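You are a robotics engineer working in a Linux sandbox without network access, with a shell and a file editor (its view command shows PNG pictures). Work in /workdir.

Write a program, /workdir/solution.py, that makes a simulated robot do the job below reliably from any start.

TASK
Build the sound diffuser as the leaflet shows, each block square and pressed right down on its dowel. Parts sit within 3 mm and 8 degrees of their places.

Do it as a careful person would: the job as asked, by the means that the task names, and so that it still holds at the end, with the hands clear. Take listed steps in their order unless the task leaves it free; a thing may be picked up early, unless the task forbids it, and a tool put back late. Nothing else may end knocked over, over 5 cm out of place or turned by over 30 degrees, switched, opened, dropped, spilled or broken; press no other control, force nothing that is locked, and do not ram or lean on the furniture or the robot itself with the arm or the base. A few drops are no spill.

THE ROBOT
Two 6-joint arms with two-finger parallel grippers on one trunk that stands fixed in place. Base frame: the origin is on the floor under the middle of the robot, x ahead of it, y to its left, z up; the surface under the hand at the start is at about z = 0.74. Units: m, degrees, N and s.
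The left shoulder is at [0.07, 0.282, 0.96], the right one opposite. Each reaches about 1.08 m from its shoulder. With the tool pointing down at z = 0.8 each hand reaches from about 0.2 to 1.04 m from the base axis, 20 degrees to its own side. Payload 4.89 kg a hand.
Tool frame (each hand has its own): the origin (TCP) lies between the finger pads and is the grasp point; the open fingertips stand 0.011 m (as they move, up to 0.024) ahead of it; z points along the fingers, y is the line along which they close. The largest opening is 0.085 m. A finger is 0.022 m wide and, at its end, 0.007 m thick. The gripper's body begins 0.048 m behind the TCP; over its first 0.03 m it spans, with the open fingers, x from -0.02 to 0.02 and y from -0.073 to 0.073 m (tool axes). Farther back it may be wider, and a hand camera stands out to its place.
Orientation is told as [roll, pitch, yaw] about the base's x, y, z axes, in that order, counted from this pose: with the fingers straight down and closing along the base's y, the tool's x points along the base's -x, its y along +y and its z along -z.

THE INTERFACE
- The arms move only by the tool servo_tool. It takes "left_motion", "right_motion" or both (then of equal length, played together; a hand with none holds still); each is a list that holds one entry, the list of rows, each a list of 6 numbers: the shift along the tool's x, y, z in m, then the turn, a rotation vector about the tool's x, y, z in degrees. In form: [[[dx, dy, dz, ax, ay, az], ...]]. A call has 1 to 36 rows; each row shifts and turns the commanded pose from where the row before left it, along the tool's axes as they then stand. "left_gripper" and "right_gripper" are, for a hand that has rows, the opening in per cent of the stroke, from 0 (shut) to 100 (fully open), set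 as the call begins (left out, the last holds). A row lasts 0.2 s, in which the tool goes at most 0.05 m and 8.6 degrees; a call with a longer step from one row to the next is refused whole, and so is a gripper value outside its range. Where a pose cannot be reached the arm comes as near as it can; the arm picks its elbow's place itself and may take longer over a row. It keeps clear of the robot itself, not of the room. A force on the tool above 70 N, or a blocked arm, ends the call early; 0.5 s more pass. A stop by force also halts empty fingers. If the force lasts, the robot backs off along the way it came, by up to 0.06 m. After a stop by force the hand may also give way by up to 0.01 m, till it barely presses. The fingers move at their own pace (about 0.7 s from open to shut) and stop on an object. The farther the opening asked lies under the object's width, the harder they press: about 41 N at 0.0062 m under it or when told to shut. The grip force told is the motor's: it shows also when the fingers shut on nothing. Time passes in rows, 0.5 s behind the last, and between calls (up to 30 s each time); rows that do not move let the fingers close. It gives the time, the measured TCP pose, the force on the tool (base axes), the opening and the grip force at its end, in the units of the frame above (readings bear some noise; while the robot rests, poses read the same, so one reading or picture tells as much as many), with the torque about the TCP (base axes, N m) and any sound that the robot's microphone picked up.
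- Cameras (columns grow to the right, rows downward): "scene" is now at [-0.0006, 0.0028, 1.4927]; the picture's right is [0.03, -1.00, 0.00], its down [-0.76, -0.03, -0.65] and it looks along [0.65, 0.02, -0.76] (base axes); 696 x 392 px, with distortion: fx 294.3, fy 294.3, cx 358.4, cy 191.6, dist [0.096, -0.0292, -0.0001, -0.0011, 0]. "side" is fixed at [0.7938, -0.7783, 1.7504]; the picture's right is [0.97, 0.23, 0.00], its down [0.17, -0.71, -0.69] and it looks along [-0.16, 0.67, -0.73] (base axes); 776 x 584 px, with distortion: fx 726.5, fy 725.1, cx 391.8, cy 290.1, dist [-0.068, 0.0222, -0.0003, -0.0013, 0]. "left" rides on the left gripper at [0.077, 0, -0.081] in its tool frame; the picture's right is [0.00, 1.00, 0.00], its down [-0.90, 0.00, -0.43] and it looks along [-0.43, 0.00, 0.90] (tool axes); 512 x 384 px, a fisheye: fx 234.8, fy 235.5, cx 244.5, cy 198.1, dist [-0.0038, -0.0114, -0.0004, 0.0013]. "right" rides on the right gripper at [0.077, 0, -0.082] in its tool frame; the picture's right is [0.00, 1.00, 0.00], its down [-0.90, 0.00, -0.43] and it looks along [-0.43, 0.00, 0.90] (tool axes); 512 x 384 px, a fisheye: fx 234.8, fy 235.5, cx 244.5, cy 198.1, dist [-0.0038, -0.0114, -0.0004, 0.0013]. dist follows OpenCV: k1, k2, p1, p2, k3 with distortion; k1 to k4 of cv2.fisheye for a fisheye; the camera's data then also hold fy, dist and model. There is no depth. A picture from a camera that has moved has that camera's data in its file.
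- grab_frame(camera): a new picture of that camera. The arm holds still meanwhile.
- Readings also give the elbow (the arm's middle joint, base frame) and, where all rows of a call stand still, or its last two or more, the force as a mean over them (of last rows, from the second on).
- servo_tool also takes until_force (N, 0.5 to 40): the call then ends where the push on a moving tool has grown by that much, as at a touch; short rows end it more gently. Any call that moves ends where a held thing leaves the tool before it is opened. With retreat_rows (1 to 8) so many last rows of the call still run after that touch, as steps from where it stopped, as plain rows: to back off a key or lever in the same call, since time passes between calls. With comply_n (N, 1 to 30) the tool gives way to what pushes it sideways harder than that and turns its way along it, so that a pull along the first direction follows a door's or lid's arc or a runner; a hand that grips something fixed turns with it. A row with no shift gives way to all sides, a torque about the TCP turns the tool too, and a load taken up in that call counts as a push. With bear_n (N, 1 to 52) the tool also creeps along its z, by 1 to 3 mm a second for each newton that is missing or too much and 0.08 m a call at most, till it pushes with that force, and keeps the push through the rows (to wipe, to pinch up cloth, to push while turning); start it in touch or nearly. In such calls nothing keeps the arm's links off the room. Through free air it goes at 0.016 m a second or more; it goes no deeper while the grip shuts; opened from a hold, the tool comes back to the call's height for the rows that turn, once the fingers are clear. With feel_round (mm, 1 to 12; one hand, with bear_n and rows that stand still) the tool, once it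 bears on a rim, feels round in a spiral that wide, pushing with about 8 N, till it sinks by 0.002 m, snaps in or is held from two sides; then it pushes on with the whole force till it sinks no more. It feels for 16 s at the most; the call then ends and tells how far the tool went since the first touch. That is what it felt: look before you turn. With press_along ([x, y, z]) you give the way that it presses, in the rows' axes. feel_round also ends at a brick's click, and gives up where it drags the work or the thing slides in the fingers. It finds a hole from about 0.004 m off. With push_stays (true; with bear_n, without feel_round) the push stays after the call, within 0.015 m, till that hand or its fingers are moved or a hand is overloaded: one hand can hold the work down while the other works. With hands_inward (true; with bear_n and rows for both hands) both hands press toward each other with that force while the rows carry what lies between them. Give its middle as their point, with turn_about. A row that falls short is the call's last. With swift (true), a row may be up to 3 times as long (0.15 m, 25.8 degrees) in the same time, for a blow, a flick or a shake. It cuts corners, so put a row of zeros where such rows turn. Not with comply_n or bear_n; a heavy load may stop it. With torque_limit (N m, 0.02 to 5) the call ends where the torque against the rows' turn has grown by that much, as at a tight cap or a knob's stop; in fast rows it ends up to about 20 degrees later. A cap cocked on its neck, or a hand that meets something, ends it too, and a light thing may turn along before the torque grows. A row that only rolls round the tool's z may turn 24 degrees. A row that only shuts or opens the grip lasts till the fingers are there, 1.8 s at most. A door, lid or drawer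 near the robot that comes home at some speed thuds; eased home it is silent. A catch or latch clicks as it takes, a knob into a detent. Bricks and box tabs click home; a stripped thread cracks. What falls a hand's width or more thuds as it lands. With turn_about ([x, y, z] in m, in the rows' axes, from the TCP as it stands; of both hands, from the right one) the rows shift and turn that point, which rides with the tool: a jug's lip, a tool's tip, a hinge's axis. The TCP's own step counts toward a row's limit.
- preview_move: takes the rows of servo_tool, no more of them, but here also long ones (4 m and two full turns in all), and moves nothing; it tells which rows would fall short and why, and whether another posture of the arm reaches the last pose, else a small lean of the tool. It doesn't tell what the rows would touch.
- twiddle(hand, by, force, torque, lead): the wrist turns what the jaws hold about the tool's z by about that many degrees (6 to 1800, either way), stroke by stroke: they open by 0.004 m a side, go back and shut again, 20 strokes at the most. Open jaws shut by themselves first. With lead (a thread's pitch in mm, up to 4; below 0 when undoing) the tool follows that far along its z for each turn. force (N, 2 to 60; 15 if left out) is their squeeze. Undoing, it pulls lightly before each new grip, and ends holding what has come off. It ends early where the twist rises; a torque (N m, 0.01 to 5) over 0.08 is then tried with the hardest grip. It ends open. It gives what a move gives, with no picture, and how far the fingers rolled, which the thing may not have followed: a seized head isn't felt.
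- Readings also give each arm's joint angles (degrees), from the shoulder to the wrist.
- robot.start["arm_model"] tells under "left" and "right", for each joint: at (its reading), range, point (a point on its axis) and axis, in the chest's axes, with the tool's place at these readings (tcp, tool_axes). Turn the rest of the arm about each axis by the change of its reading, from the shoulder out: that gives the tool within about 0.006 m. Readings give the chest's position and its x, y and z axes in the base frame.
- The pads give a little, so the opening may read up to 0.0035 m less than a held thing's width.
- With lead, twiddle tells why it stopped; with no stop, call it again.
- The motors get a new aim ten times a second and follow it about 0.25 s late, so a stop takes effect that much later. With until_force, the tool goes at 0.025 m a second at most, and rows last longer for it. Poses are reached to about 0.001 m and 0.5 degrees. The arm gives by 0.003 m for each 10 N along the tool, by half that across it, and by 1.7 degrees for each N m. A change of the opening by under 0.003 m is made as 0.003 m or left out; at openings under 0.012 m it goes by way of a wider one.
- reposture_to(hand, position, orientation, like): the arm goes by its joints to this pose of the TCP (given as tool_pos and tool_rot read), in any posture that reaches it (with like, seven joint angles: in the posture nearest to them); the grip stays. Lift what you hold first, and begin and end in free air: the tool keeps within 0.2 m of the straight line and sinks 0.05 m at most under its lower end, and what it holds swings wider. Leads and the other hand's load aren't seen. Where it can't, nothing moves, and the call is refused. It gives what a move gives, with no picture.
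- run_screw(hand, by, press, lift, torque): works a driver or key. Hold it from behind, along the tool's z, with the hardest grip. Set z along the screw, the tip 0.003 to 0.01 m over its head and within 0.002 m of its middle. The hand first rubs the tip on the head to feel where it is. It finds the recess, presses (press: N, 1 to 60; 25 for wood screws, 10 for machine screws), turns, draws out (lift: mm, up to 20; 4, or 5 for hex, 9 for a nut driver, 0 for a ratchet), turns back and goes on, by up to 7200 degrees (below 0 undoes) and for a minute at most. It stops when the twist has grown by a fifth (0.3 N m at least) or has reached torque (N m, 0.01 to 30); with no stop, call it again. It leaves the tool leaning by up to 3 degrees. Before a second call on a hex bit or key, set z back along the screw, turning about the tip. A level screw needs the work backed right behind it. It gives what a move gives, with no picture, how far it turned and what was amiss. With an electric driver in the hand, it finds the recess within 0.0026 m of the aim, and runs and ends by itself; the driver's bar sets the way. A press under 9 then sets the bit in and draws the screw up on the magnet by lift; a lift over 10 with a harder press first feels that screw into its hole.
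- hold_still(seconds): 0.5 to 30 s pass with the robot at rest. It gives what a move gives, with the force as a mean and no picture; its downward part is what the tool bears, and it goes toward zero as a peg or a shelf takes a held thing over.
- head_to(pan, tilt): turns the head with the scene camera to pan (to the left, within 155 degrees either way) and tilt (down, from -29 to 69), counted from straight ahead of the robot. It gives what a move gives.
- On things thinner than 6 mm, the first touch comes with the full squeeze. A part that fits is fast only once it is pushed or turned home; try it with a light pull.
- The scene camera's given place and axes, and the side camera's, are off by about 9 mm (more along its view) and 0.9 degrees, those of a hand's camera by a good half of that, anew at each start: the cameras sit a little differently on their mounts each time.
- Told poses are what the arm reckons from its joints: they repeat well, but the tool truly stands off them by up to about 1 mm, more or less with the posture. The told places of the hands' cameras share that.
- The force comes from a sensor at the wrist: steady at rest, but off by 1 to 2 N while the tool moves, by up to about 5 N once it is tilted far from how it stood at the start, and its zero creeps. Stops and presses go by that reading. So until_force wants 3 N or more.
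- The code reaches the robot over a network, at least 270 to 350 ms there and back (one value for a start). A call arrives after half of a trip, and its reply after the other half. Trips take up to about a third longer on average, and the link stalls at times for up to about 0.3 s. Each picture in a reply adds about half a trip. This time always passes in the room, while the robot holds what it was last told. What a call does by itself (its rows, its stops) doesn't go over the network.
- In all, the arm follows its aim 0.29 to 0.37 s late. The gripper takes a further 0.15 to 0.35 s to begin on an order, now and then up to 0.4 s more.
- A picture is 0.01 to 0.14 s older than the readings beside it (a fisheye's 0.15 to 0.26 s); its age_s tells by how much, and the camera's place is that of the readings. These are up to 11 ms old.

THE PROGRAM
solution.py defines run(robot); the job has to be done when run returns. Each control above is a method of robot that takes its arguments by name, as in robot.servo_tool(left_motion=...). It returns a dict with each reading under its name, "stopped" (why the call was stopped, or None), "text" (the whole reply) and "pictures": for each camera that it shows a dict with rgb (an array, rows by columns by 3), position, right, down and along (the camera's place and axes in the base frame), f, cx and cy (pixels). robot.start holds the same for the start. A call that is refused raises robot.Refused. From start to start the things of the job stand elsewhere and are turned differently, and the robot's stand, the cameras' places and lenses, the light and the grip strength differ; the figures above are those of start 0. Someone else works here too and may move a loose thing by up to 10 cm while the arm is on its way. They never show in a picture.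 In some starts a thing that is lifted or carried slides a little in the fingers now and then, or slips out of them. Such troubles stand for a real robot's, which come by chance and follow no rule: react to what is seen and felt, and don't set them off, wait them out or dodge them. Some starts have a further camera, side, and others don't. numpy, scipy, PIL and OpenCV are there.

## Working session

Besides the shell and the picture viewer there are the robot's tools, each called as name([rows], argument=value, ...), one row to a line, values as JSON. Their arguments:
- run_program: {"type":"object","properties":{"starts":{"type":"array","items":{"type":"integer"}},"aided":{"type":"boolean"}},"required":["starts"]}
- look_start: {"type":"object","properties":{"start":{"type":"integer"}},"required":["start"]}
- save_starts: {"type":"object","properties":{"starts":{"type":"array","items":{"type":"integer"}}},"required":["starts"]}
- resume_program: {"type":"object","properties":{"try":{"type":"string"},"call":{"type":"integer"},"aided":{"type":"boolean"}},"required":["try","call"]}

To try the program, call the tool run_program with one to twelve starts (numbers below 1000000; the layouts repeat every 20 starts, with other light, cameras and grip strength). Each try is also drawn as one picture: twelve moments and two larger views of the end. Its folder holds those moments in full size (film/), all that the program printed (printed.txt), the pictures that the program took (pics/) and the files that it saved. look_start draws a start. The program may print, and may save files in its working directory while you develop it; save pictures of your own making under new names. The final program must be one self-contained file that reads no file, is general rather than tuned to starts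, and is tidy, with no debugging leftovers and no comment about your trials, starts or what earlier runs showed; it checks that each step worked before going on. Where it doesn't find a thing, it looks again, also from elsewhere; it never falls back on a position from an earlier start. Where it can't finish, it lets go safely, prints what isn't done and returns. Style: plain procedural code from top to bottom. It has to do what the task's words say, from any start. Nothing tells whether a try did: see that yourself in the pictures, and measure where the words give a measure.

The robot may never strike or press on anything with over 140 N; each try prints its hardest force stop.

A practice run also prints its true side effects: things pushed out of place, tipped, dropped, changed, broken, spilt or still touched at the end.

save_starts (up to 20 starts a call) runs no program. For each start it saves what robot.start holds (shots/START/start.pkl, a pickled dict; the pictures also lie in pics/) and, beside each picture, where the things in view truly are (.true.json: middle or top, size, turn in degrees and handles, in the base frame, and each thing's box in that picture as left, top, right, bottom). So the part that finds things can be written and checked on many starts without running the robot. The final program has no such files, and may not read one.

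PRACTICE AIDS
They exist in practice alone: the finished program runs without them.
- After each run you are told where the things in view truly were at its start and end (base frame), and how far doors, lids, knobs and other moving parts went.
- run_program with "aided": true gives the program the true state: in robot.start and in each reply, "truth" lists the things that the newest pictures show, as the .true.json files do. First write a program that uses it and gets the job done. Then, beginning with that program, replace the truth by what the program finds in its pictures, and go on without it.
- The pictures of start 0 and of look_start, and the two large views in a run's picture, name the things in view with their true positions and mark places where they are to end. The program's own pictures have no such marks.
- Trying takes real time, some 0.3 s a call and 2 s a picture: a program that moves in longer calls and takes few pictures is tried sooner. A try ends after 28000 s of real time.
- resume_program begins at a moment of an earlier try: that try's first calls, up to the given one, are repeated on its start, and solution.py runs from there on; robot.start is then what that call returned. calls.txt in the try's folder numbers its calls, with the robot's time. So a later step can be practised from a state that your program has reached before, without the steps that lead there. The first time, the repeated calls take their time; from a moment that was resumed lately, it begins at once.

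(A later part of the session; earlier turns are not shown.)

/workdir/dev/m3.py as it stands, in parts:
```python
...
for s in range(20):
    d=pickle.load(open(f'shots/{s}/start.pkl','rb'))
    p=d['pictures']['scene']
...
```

run_program(starts=[0], aided=true)

```text
start 0: the program ran to its end; ended at 26 s after 19 calls; force stops 0; side effects: none; picture: runs/002_start0/film.png
truly, at the start (base frame, m): yellow diffuser block middle [0.558, 0.21, 0.755], turned -68.0 degrees; yellow diffuser block middle [0.493, 0.056, 0.755], turned -134.0 degrees; yellow diffuser block middle [0.442, 0.207, 0.755], turned -104.0 degrees; orange diffuser block middle [0.656, 0.33, 0.767], turned -104.0 degrees; orange diffuser block middle [0.576, -0.168, 0.767], turned -64.0 degrees; orange diffuser block middle [0.711, 0.414, 0.759], turned -109.0 degrees; orange diffuser block middle [0.656, -0.186, 0.759], turned -125.0 degrees; teal diffuser block middle [0.874, 0.379, 0.759], turned 15.0 degrees; teal diffuser block middle [0.844, -0.16, 0.759], turned 151.0 degrees; teal diffuser block middle [0.667, 0.241, 0.759], turned 166.0 degrees; teal diffuser block middle [0.646, -0.077, 0.78], turned -97.0 degrees; grey diffuser block middle [0.738, 0.247, 0.792], turned -93.0 degrees; grey diffuser block middle [0.73, -0.03, 0.759], turned 11.0 degrees; grey diffuser block middle [0.736, 0.309, 0.792], turned -108.0 degrees; grey diffuser block middle [0.743, -0.116, 0.792], turned -113.0 degrees; diffuser leaflet middle [0.914, 0.111, 0.873], turned -93.0 degrees
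truly, at the end (base frame, m): yellow diffuser block middle [0.558, 0.21, 0.755], turned -68.0 degrees; yellow diffuser block middle [0.493, 0.056, 0.755], turned -134.0 degrees; yellow diffuser block middle [0.442, 0.207, 0.755], turned -104.0 degrees; orange diffuser block middle [0.656, 0.33, 0.767], turned -104.0 degrees; orange diffuser block middle [0.576, -0.168, 0.767], turned -64.0 degrees; orange diffuser block middle [0.711, 0.414, 0.759], turned -109.0 degrees; orange diffuser block middle [0.656, -0.186, 0.759], turned -125.0 degrees; teal diffuser block middle [0.874, 0.379, 0.759], turned 15.0 degrees; teal diffuser block middle [0.844, -0.16, 0.759], turned 151.0 degrees; teal diffuser block middle [0.667, 0.241, 0.759], turned 166.0 degrees; teal diffuser block middle [0.646, -0.077, 0.78], turned -97.0 degrees; grey diffuser block middle [0.738, 0.247, 0.792], turned -93.0 degrees; grey diffuser block middle [0.73, -0.03, 0.759], turned 11.0 degrees; grey diffuser block middle [0.736, 0.309, 0.792], turned -108.0 degrees; grey diffuser block middle [0.743, -0.116, 0.792], turned -113.0 degrees; diffuser leaflet middle [0.914, 0.111, 0.873], turned -93.0 degrees
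, 90.0, -1.8]
right_elbow: [0.0151, -0.4119, 1.3829]
left joints allow a turn about the tool's z of: [190.0, -160.0]
chest position: [0.0, 0.0, 0.9601]
chest axes: [[1.0, 0.0, 0.0], [0.0, 1.0, 0.0], [0.0, 0.0, 1.0]]
head pan, tilt: [1.9, 49.7]
dict_keys(['stopped', 'text', 'time', 'left_tool_pos', 'left_tool_rot', 'left_force', 'left_moment', 'left_finger_gap', 'left_grasp_force', 'left_joint angles', 'left_elbow', 'right_tool_pos', 'right_tool_rot', 'right_force', 'right_moment', 'right_finger_gap', 'right_grasp_force', 'right_joint angles', 'right_elbow', "left joints allow a turn about the tool's z of", 'chest position', 'chest axes', 'head pan, tilt', 'truth', 'pictures'])
taken
dict_keys(['stopped', 'text', 'taken', 'truth', 'pictures'])
go left [0.68 0.11 0.92] [0. 0. 0.] -> [0.6803, 0.1089, 0.9201] [0.0, 0.0, 0.0] F [0.3, 0.6, 0.6] gap 0.0853 [15.5, 31.6, 0.0, 82.4, 114.1, 90.0, 15.5] None [] t 7.2 0.9
go left [0.68 0.11 0.83] [0. 0. 0.] -> [0.68, 0.1101, 0.8299] [0.0, 0.0, 0.0] F [1.2, 0.1, -0.1] gap 0.0853 [15.4, 37.6, 0.0, 87.4, 125.0, 90.0, 15.4] None [] t 9.1 0.6
go left [0.68 0.11 0.92] [0. 0. 0.] -> [0.68, 0.1101, 0.9205] [0.0, -0.1, 0.0] F [-0.1, 0.3, -0.5] gap 0.0853 [15.4, 31.5, 0.0, 82.6, 114.2, 90.0, 15.5] None [] t 11.0 0.6
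go left [0.74 0.1  0.9 ] [  0. -35.   0.] -> [0.7397, 0.0999, 0.9001] [0.1, -34.8, -0.2] F [0.7, 0.9, -0.7] gap 0.0853 [18.3, 34.8, 0.0, 97.7, 166.0, 100.4, 15.1] None [] t 12.9 0.7
go left [0.76 0.   0.87] [  0. -35.   0.] -> [0.7601, 0.0, 0.8701] [-0.2, -35.1, 0.2] F [0.5, 1.2, -0.8] gap 0.0853 [25.8, 44.7, 0.0, 84.4, 161.4, 104.4, 21.7] None [] t 14.8 0.6
go left [0.68 0.11 0.95] [0. 0. 0.] -> [0.6801, 0.1099, 0.9505] [0.1, -0.2, 0.0] F [0.3, -0.2, 0.3] gap 0.0853 [15.5, 29.9, 0.0, 80.4, 110.4, 90.2, 15.4] None [] t 17.2 0.7
go left [0.63 0.11 0.9 ] [ 0. 25.  0.] -> [0.6298, 0.1099, 0.9001] [-0.1, 25.1, -0.2] F [0.0, 0.0, -1.0] gap 0.0853 [14.3, 39.0, 0.0, 70.4, 84.9, 83.9, 12.8] None [] t 18.9 0.7
go left [0.6 0.3 1. ] [0. 0. 0.] -> [0.5999, 0.3007, 0.9995] [0.1, 0.1, 0.3] F [0.1, -0.8, 0.5] gap 0.0853 [-1.5, 9.4, 0.0, 101.1, 110.5, 90.1, -1.2] None [] t 21.3 0.7
go right [ 0.64 -0.05  0.9 ] [0. 0. 0.] -> [0.6395, -0.0507, 0.9002] [-0.2, 0.2, 0.0] F [0.2, 0.4, 0.5] gap 0.0853 [21.3, 32.1, 0.0, 84.9, 116.7, 90.1, 21.3] None [] t 23.8 0.9
go right [ 0.64 -0.05  1.  ] [0. 0. 0.] -> [0.6398, -0.0503, 0.9997] [0.1, -0.2, 0.0] F [0.4, -0.1, -0.4] gap 0.0853 [21.3, 27.1, 0.0, 77.1, 104.5, 90.0, 21.3] None [] t 25.7 0.8
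```

```bash
cd /workdir; ls runs/002_start0 runs/002_start0/*/; head -40 runs/002_start0/printed.txt; cat runs/002_start0/calls.txt | cut -c1-200; cd runs/002_start0; python3 -c "
import pickle,cv2,numpy as np,glob
ims=[]
for i in range(7):
    f=glob.glob(f'**/a{i}.pkl',recursive=True)[0]
    r=pickle.load(open(f,'rb')); p=list(r['pictures'].values())[0]
    ims.append(cv2.resize(p['rgb'][:,:,::-1],None,fx=2,fy=2,interpolation=cv2.INTER_CUBIC))
cv2.imwrite('/workdir/dev/a.png',np.vstack([np.hstack(ims[0:2]),np.hstack([ims[2],ims[5]])]))
cv2.imwrite('/workdir/dev/b.png',np.vstack([np.hstack(ims[3:5]),np.hstack([ims[6],ims[6]*0])]))
print([t['name'] for t in r['truth']] if isinstance(r['truth'],list) else r['truth'])
print(r['truth'][0])
"
```

```text
runs/002_start0:
a0.pkl
a1.pkl
a2.pkl
a3.pkl
a4.pkl
a5.pkl
a6.pkl
calls.txt
film
film.png
pics
printed.txt
solution.py

runs/002_start0/film/:
00_0s.png
01_0s.png
02_7s.png
03_7s.png
04_13s.png
05_13s.png
06_19s.png
07_19s.png
08_24s.png
09_24s.png
10_26s.png
11_26s.png

runs/002_start0/pics/:
000_left.json
000_left.png
000_right.json
000_right.png
000_scene.json
000_scene.png
000_side.json
000_side.png
003_left.json
003_left.png
006_left.json
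006_left.png
008_left.json
008_left.png
012_left.json
012_left.png
014_left.json
014_left.png
018_left.json
018_left.png
021_right.json
021_right.png
['Refused', 'start']
go right [ 0.5  -0.3   1.05] [0. 0. 0.] -> [0.5, -0.3006, 1.05] [0.3, -0.1, 0.0] F [0.3, 0.2, 0.0] gap 0.0853 [-2.0, -6.2, 0.0, 109.6, 103.4, 89.7, -2.1] None [] t 1.4 0.6
go left [0.68 0.11 1.05] [0. 0. 0.] -> [0.68, 0.1109, 1.0498] [0.0, 0.0, 0.0] F [-0.4, 0.0, -0.5] gap 0.0853 [15.3, 26.6, 0.0, 70.4, 97.1, 90.0, 15.4] None [] t 4.4 1.0
time: 4.4
left_tool_pos: [0.68, 0.1109, 1.0498]
left_tool_rot: [0.0, 0.0, 0.0]
left_force: [-0.4, 0.0, -0.5]
left_moment: [0.01, -0.06, 0.0]
left_finger_gap: 0.0853
left_grasp_force: 0.0
left_joint angles: [15.3, 26.6, 0.0, 70.4, 97.1, 90.0, 15.4]
left_elbow: [0.2421, 0.3631, 1.3401]
right_tool_pos: [0.5002, -0.2998, 1.0497]
right_tool_rot: [0.0, 0.0, 0.0]
right_force: [0.5, 0.4, -0.1]
right_moment: [-0.06, 0.08, 0.01]
right_finger_gap: 0.0853
right_grasp_force: 0.0
right_joint angles: [-1.8, -6.1, 0.0, 109.4, 103.4, 90.0, -1.8]
right_elbow: [0.0151, -0.4119, 1.3829]
left joints allow a turn about the tool's z of: [190.0, -160.0]
chest position: [0.0, 0.0, 0.9601]
chest axes: [[1.0, 0.0, 0.0], [0.0, 1.0, 0.0], [0.0, 0.0, 1.0]]
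head pan, tilt: [1.9, 49.7]
dict_keys(['stopped', 'text', 'time', 'left_tool_pos', 'left_tool_rot', 'left_force', 'left_moment', 'left_finger_gap', 'left_grasp_force', 'left_joint angles', 'left_elbow', 'right_tool_pos', 'right_tool_rot', 'right_force', 'right_moment', 'right_finger_gap', 'right_grasp_force', 'right_joint angles', 'right_elbow', "left joints allow a turn about the tool's z of", 'chest position', 'chest axes', 'head pan, tilt', 'truth', 'pictures'])
taken
dict_keys(['stopped', 'text', 'taken', 'truth', 'pictures'])
go left [0.68 0.11 0.92] [0. 0. 0.] -> [0.6803, 0.1089, 0.9201] [0.0, 0.0, 0.0] F [0.3, 0.6, 0.6] gap 0.0853 [15.5, 31.6, 0.0, 82.4, 114.1, 90.0, 15.5] None [] t 7.2 0.9
go left [0.68 0.11 0.83] [0. 0. 0.] -> [0.68, 0.1101, 0.8299] [0.0, 0.0, 0.0] F [1.2, 0.1, -0.1] gap 0.0853 [15.4, 37.6, 0.0, 87.4, 125.0, 90.0, 15.4] None [] t 9.1 0.6
go left [0.68 0.11 0.92] [0. 0. 0.] -> [0.68, 0.1101, 0.9205] [0.0, -0.1, 0.0] F [-0.1, 0.3, -0.5] gap 0.0853 [15.4, 31.5, 0.0, 82.6, 114.2, 90.0, 15.5] None [] t 11.0 0.6
go left [0.74 0.1  0.9 ] [  0. -35.   0.] -> [0.7397, 0.0999, 0.9001] [0.1, -34.8, -0.2] F [0.7, 0.9, -0.7] gap 0.0853 [18.3, 34.8, 0.0, 97.7, 166.0, 100.4, 15.1] None [] t 12.9 0.7
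go left [0.76 0.   0.87] [  0. -35.   0.] -> [0.7601, 0.0, 0.8701] [-0.2, -35.1, 0.2] F [0.5, 1.2, -0.8] gap 0.0853 [25.8, 44.7, 0.0, 84.4, 161.4, 104.4, 21.7] None [] t 14.8 0.6
go left [0.68 0.11 0.95] [0. 0. 0.] -> [0.6801, 0.1099, 0.9505] [0.1, -0.2, 0.0] F [0.3, -0.2, 0.3] gap 0.0853 [15.5, 29.9, 0.0, 80.4, 110.4, 90.2, 15.4] None [] t 17.2 0.7
go left [0.63 0.11 0.9 ] [ 0. 25.  0.] -> [0.6298, 0.1099, 0.9001] [-0.1, 25.1, -0.2] F [0.0, 0.0, -1.0] gap 0.0853 [14.3, 39.0, 0.0, 70.4, 84.9, 83.9, 12.8] None [] t 18.9 0.7
go left [0.6 0.3 1. ] [0. 0. 0.] -> [0.5999, 0.3007, 0.9995] [0.1, 0.1, 0.3] F [0.1, -0.8, 0.5] gap 0.0853 [-1.5, 9.4, 0.0, 101.1, 110.5, 90.1, -1.2] None [] t 21.3 0.7
go right [ 0.64 -0.05  0.9 ] [0. 0. 0.] -> [0.6395, -0.0507, 0.9002] [-0.2, 0.2, 0.0] F [0.2, 0.4, 0.5] gap 0.0853 [21.3, 32.1, 0.0, 84.9, 116.7, 90.1, 21.3] None [] t 23.8 0.9
go right [ 0.64 -0.05  1.  ] [0. 0. 0.] -> [0.6398, -0.0503, 0.9997] [0.1, -0.2, 0.0] F [0.4, -0.1, -0.4] gap 0.0853 [21.3, 27.1, 0.0, 77.1, 104.5, 90.0, 21.3] None [] t 25.7 0.8
1 1.4 s servo_tool
2 4.4 s servo_tool
3 4.6 s grab_frame
4 7.2 s servo_tool
5 7.5 s grab_frame
6 9.1 s servo_tool
7 9.4 s grab_frame
8 11.0 s servo_tool
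9 12.9 s servo_tool
10 13.2 s grab_frame
11 14.8 s servo_tool
12 15.1 s grab_frame
13 17.2 s servo_tool
14 18.9 s servo_tool
15 19.2 s grab_frame
16 21.3 s servo_tool
17 23.8 s servo_tool
18 24.1 s grab_frame
19 25.7 s servo_tool
['yellow diffuser block', 'yellow diffuser block', 'yellow diffuser block', 'orange diffuser block', 'orange diffuser block', 'orange diffuser block', 'orange diffuser block', 'teal diffuser block', 'teal diffuser block', 'teal diffuser block', 'teal diffuser block', 'grey diffuser block', 'grey diffuser block', 'grey diffuser block', 'grey diffuser block', 'diffuser leaflet']
{'name': 'yellow diffuser block', 'centre': [0.558, 0.21, 0.755], 'size': [0.038, 0.038, 0.03], 'yaw': -68.0, 'tilt': 0, 'foot_top_z': [0.74, 0.77]}
```

View /workdir/dev/a.png

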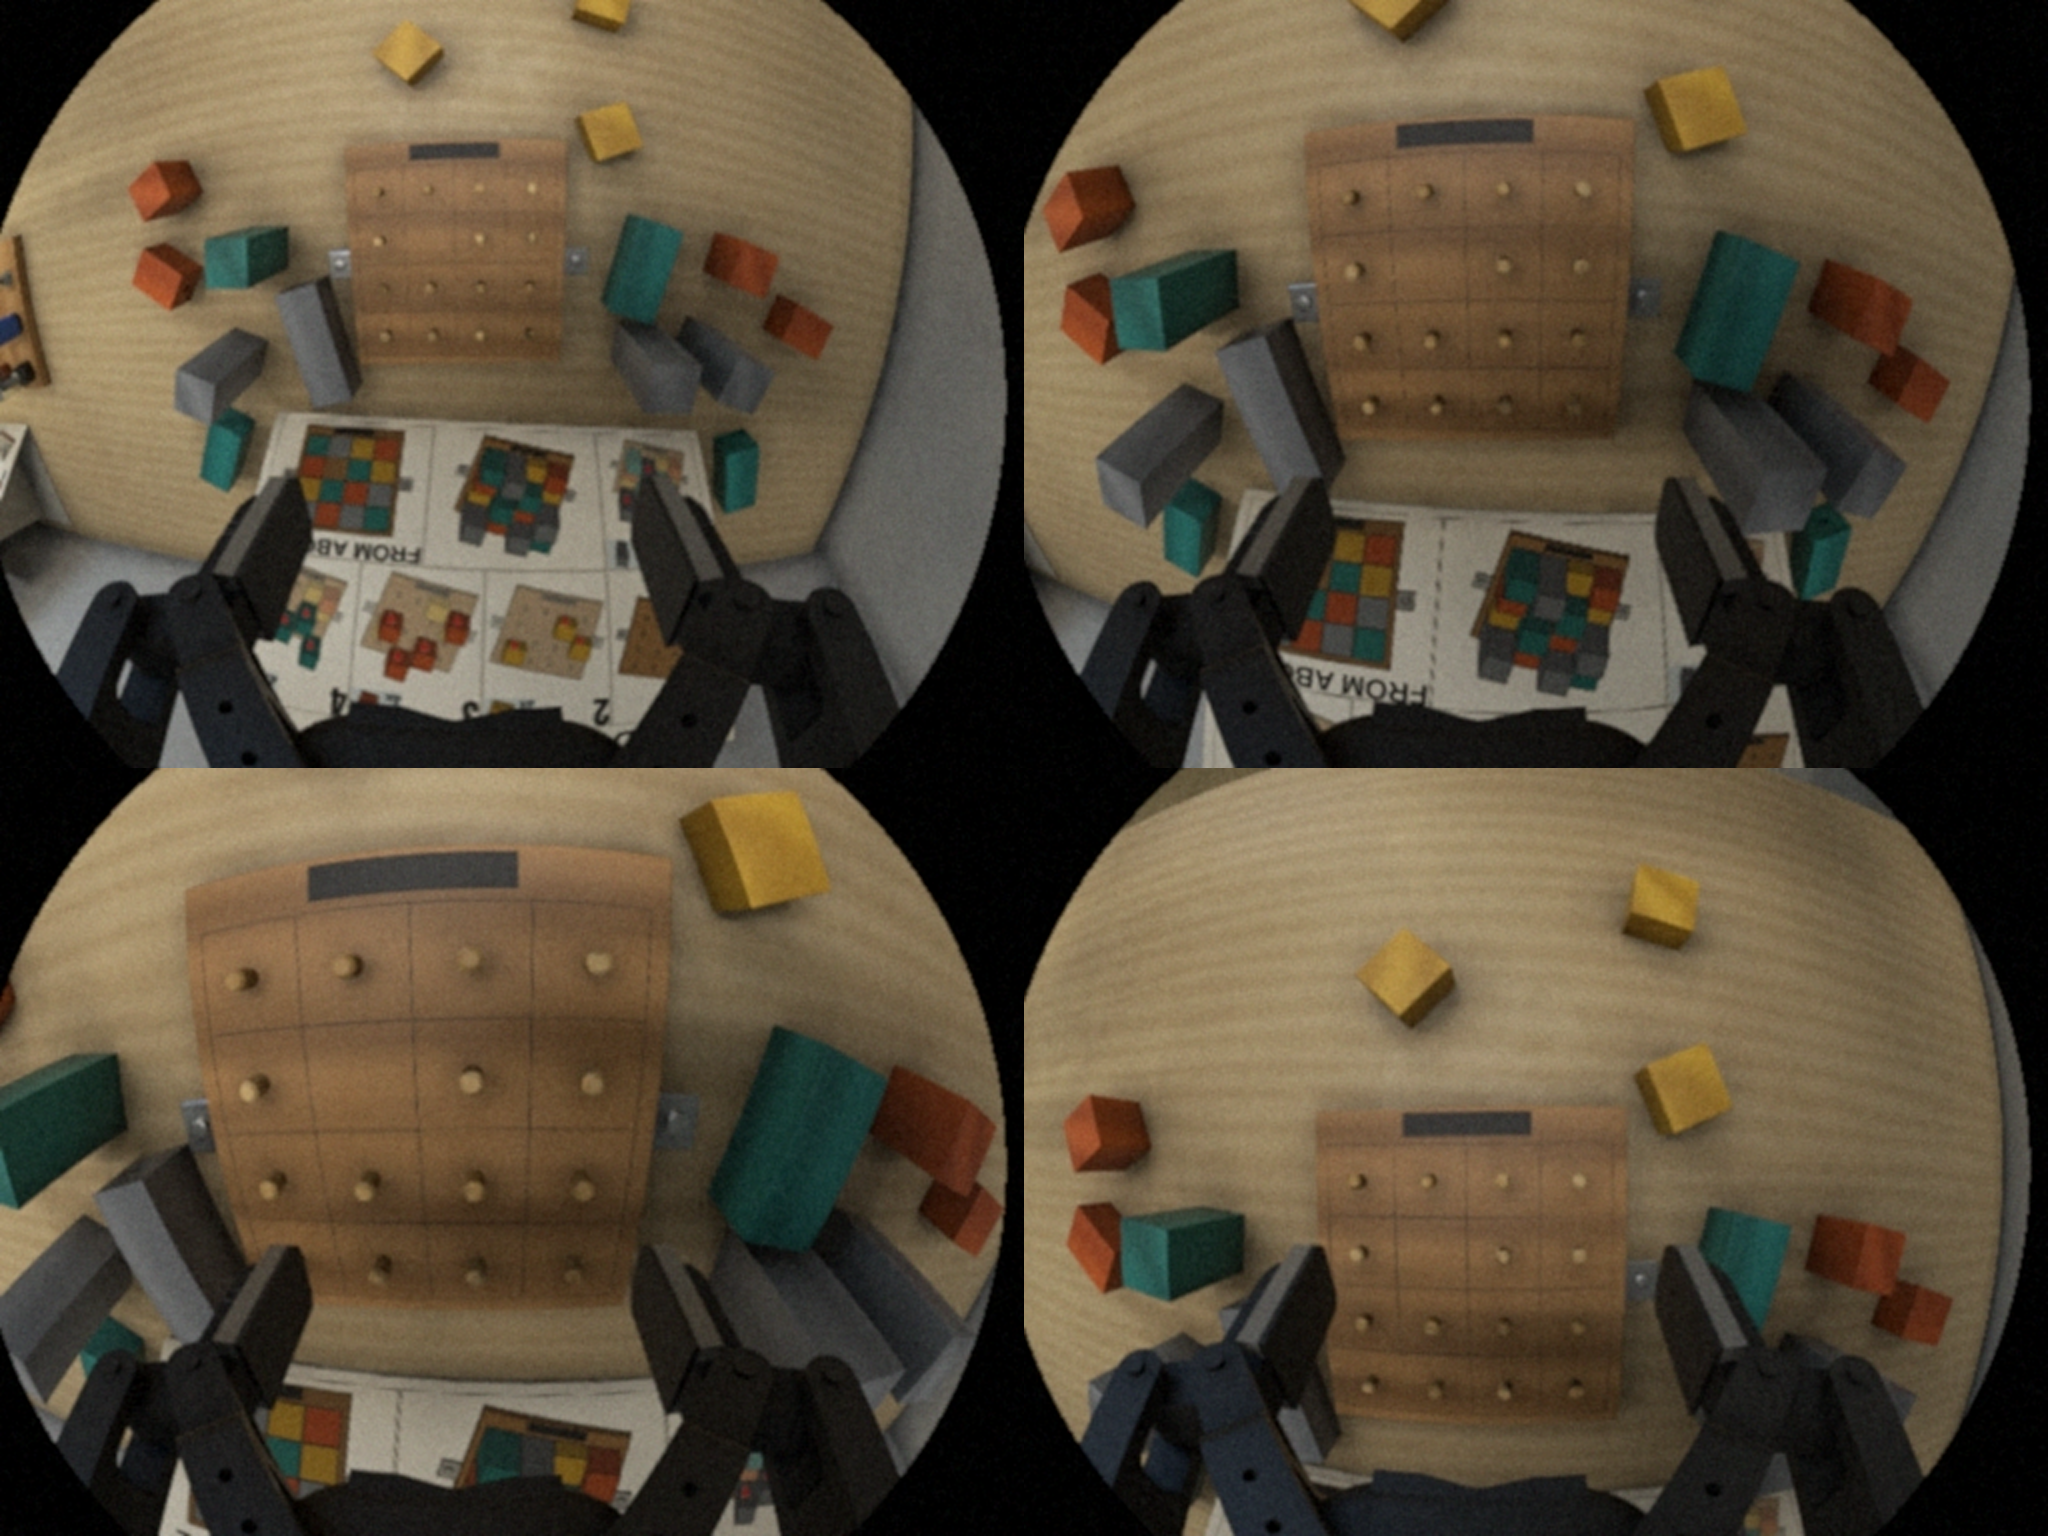

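View /workdir/dev/b.png

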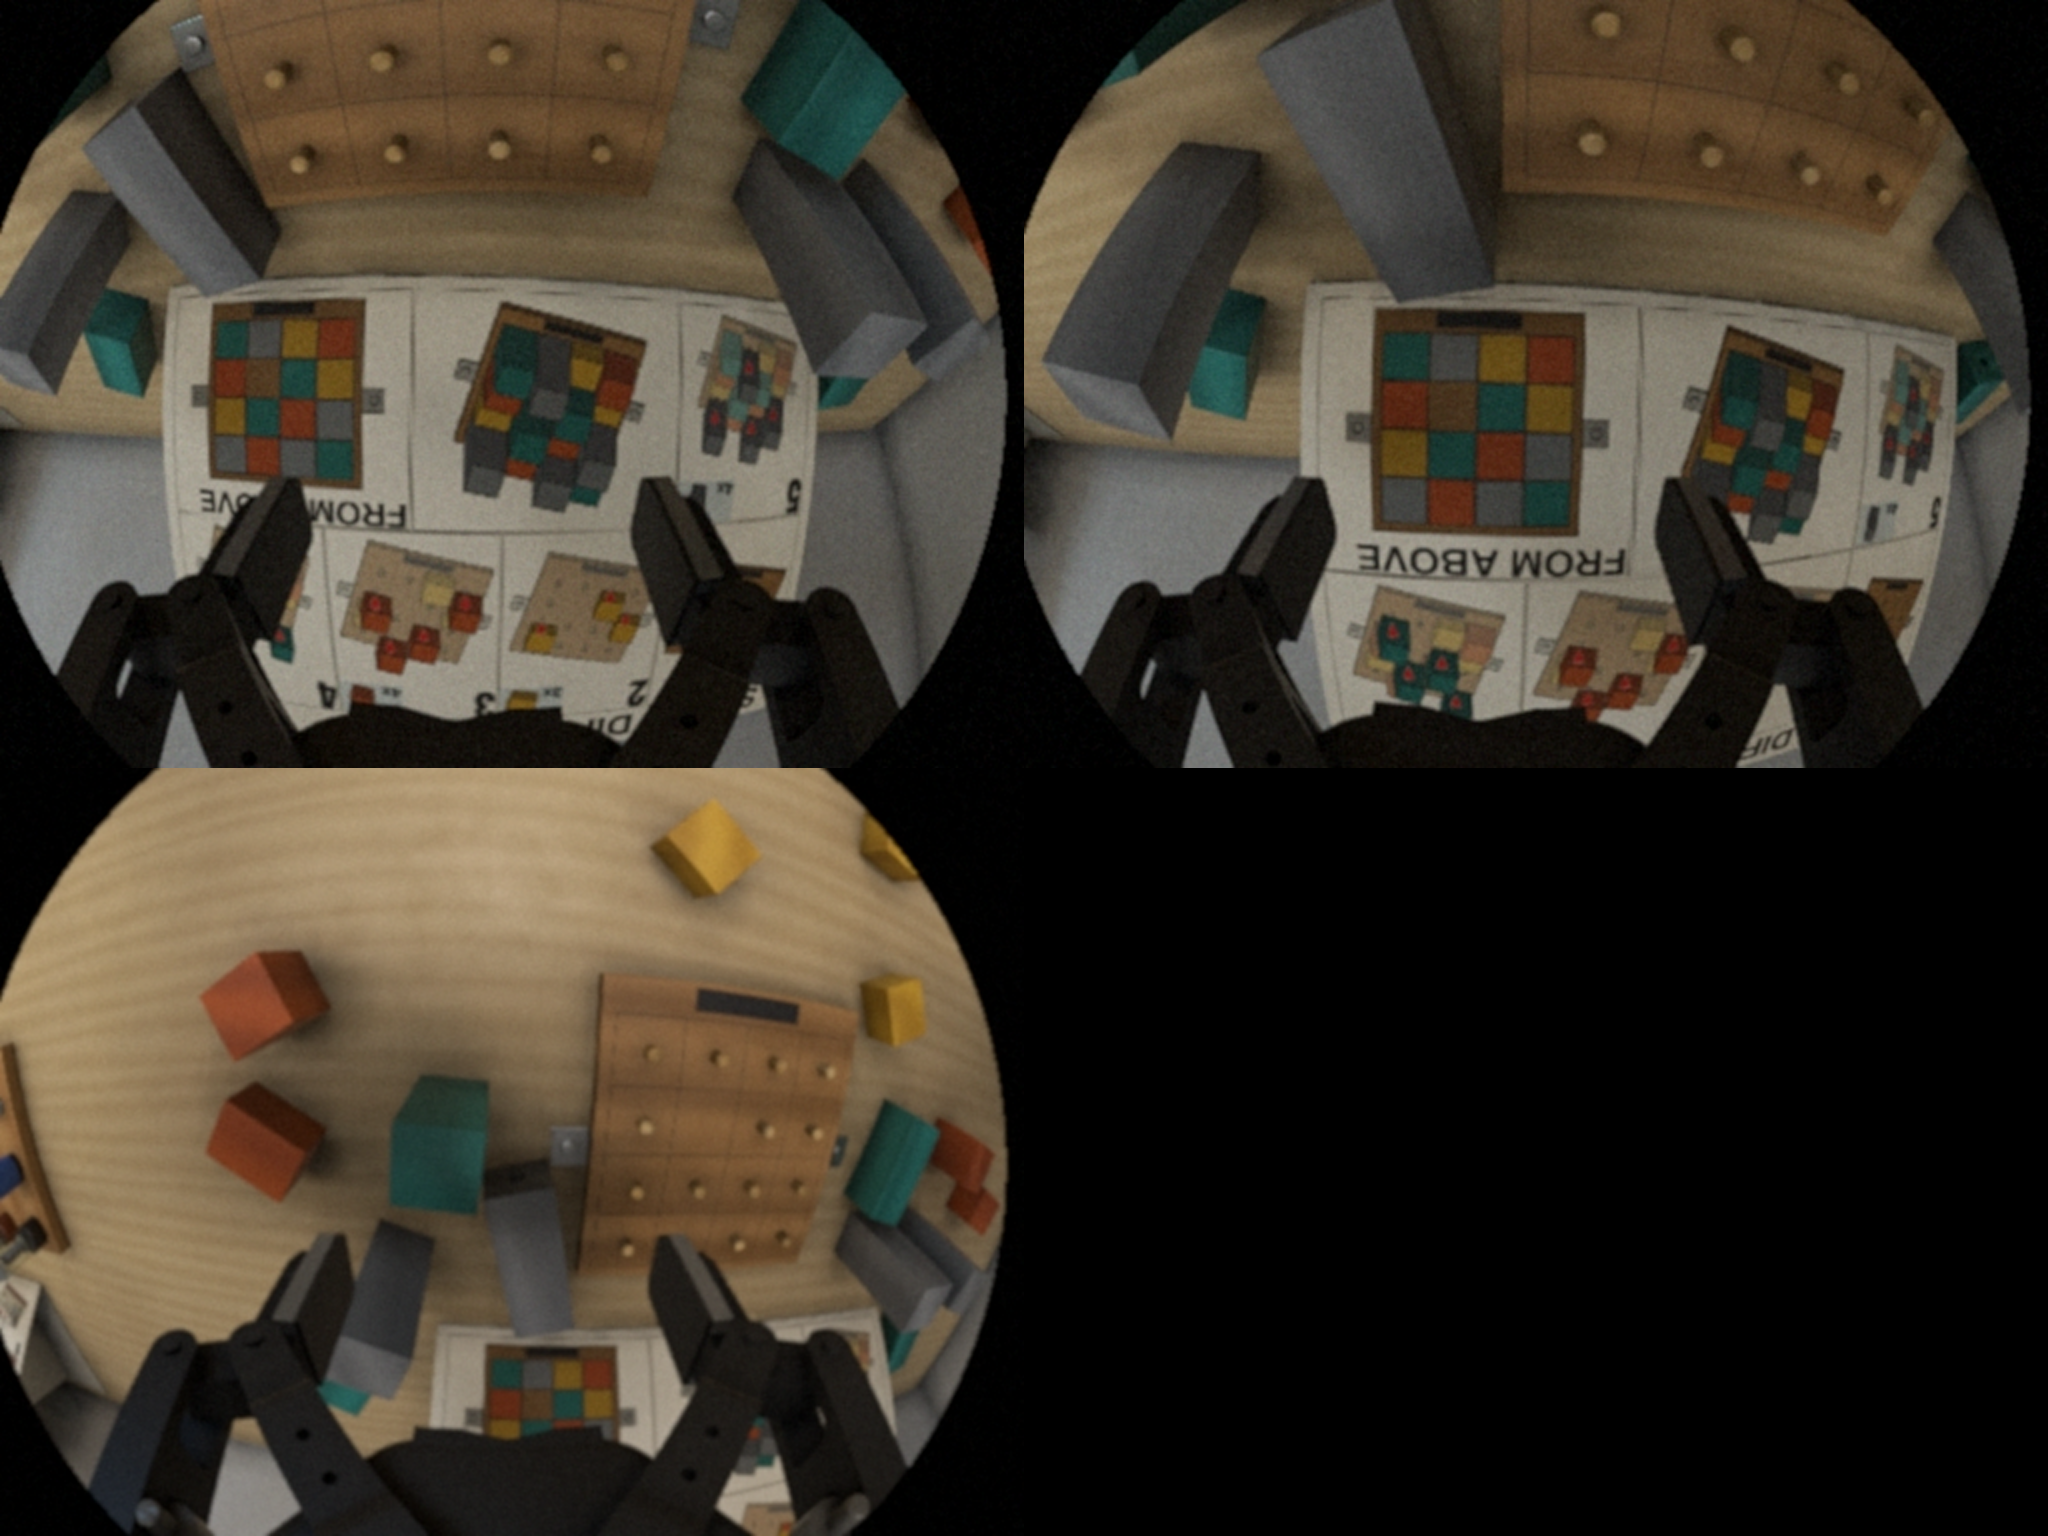

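```bash
cd /workdir; cat > dev/cam.py <<'E'
import numpy as np, cv2, pickle, json, glob
def project(p,P,pos=None,A=None):
    if A is None: A=np.array([p['right'],p['down'],p['along']])
    if pos is None: pos=np.array(p['position'])
    q=(np.asarray(P,float)-pos)@A.T
    d=p['dist']
    if p['model']=='fisheye':
        r=np.hypot(q[...,0],q[...,1])+1e-12
        t=np.arctan2(r,q[...,2]); t2=t*t
        s=t*(1+t2*(d[0]+t2*(d[1]+t2*(d[2]+t2*d[3]))))/r
        x,y=q[...,0]*s,q[...,1]*s
    else:
        a,b=q[...,0]/q[...,2],q[...,1]/q[...,2]; r2=a*a+b*b
        k=1+r2*(d[0]+r2*(d[1]+r2*d[4]))
        x=a*k+2*d[2]*a*b+d[3]*(r2+2*a*a); y=b*k+d[2]*(r2+2*b*b)+2*d[3]*a*b
    return np.stack([p['f']*x+p['cx'],p['fy']*y+p['cy']],-1)
def rect(p,x0,x1,y0,y1,z,res):
    xs=np.arange(x1,x0,-res); ys=np.arange(y1,y0,-res)
    X,Y=np.meshgrid(xs,ys,indexing='ij')
    uv=project(p,np.stack([X,Y,0*X+z],-1)).astype(np.float32)
    return cv2.remap(p['rgb'],uv[...,0],uv[...,1],cv2.INTER_CUBIC)
def load(f):
    r=pickle.load(open(f,'rb')); return list(r['pictures'].values())[0]
E
cat > dev/r1.py <<'E'
import sys; sys.path.insert(0,'dev')
from cam import *
ims=[rect(load(f'runs/002_start0/a{i}.pkl'),0.55,0.80,-0.02,0.23,0.752,0.00035)[:,:,::-1] for i in (1,2,5,6)]
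cv2.imwrite('dev/a.png',np.vstack([np.hstack(ims[:2]),np.hstack(ims[2:])]))
ims=[]
for s in range(20):
    p=pickle.load(open(f'shots/{s}/start.pkl','rb'))['pictures']['scene']
    im=rect(p,0.1,1.2,-0.6,0.8,0.74,0.004)[:,:,::-1].copy()
    for x in np.arange(0.2,1.2,0.1): cv2.line(im,(0,int((1.2-x)/0.004)),(8,int((1.2-x)/0.004)),(0,255,0),1)
    for y in np.arange(-0.5,0.8,0.1): cv2.line(im,(int((0.8-y)/0.004),0),(int((0.8-y)/0.004),8),(0,255,0),1)
    cv2.putText(im,str(s),(10,30),0,1,(0,255,0),2)
    ims.append(im)
cv2.imwrite('dev/b.png',np.vstack([np.hstack(ims[i:i+5]) for i in range(0,20,5)]))
E
python3 dev/r1.py
```

```text
(no output)
```

View /workdir/dev/a.png

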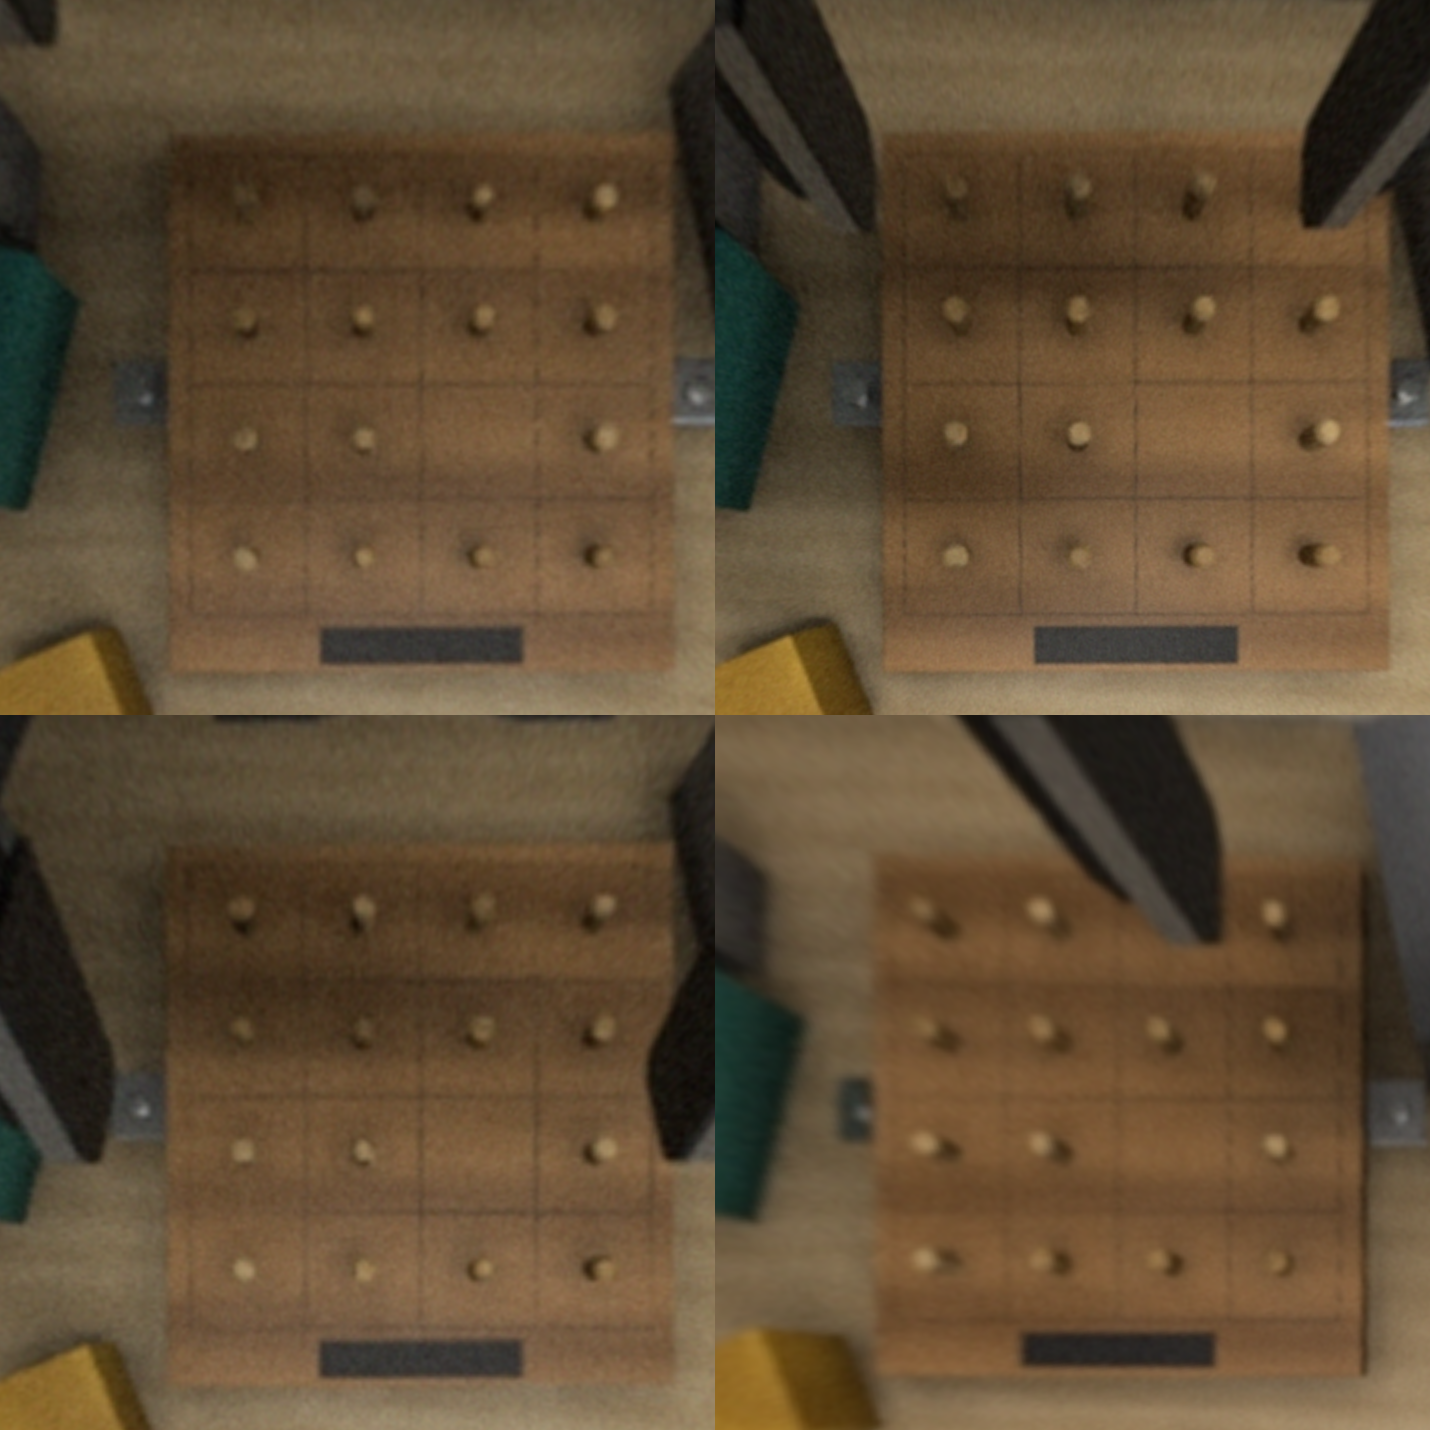

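View /workdir/dev/b.png

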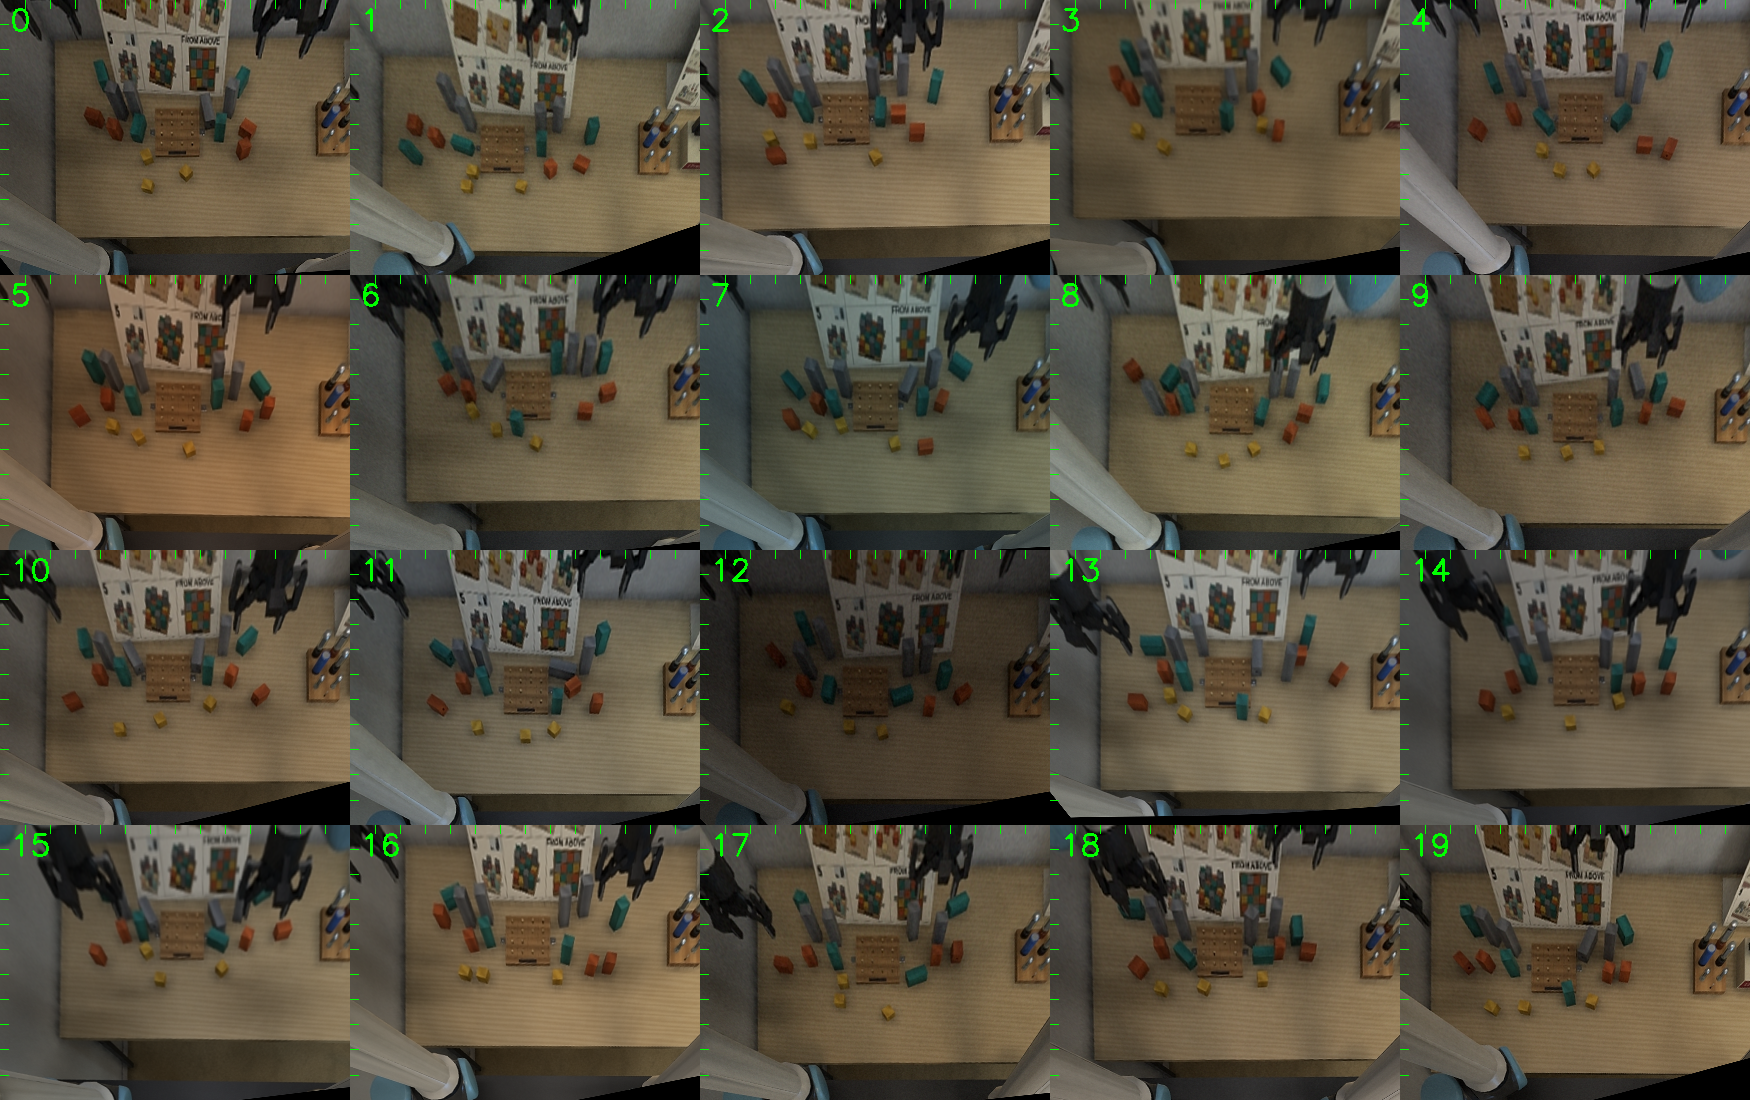

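```bash
cd /workdir; cat > dev/col.py <<'E'
import sys; sys.path.insert(0,'dev')
from cam import *
import matplotlib
E
python3 dev/col.py; cat > dev/col.py <<'E'
import sys; sys.path.insert(0,'dev')
from cam import *
ims=[]
for s in range(20):
    d=pickle.load(open(f'shots/{s}/start.pkl','rb'))
    ims.append(cv2.resize(d['pictures']['left' if s%2 else 'right']['rgb'][:,:,::-1],None,fx=0.75,fy=0.75,interpolation=cv2.INTER_AREA))
    cv2.putText(ims[-1],str(s),(5,25),0,0.8,(0,255,0),2)
cv2.imwrite('dev/a.png',np.vstack([np.hstack(ims[i:i+5]) for i in range(0,20,5)]))
E
python3 dev/col.py
```

```text
Traceback (most recent call last):
  File "/workdir/dev/col.py", line 3, in <module>
    import matplotlib
ModuleNotFoundError: No module named 'matplotlib'
```

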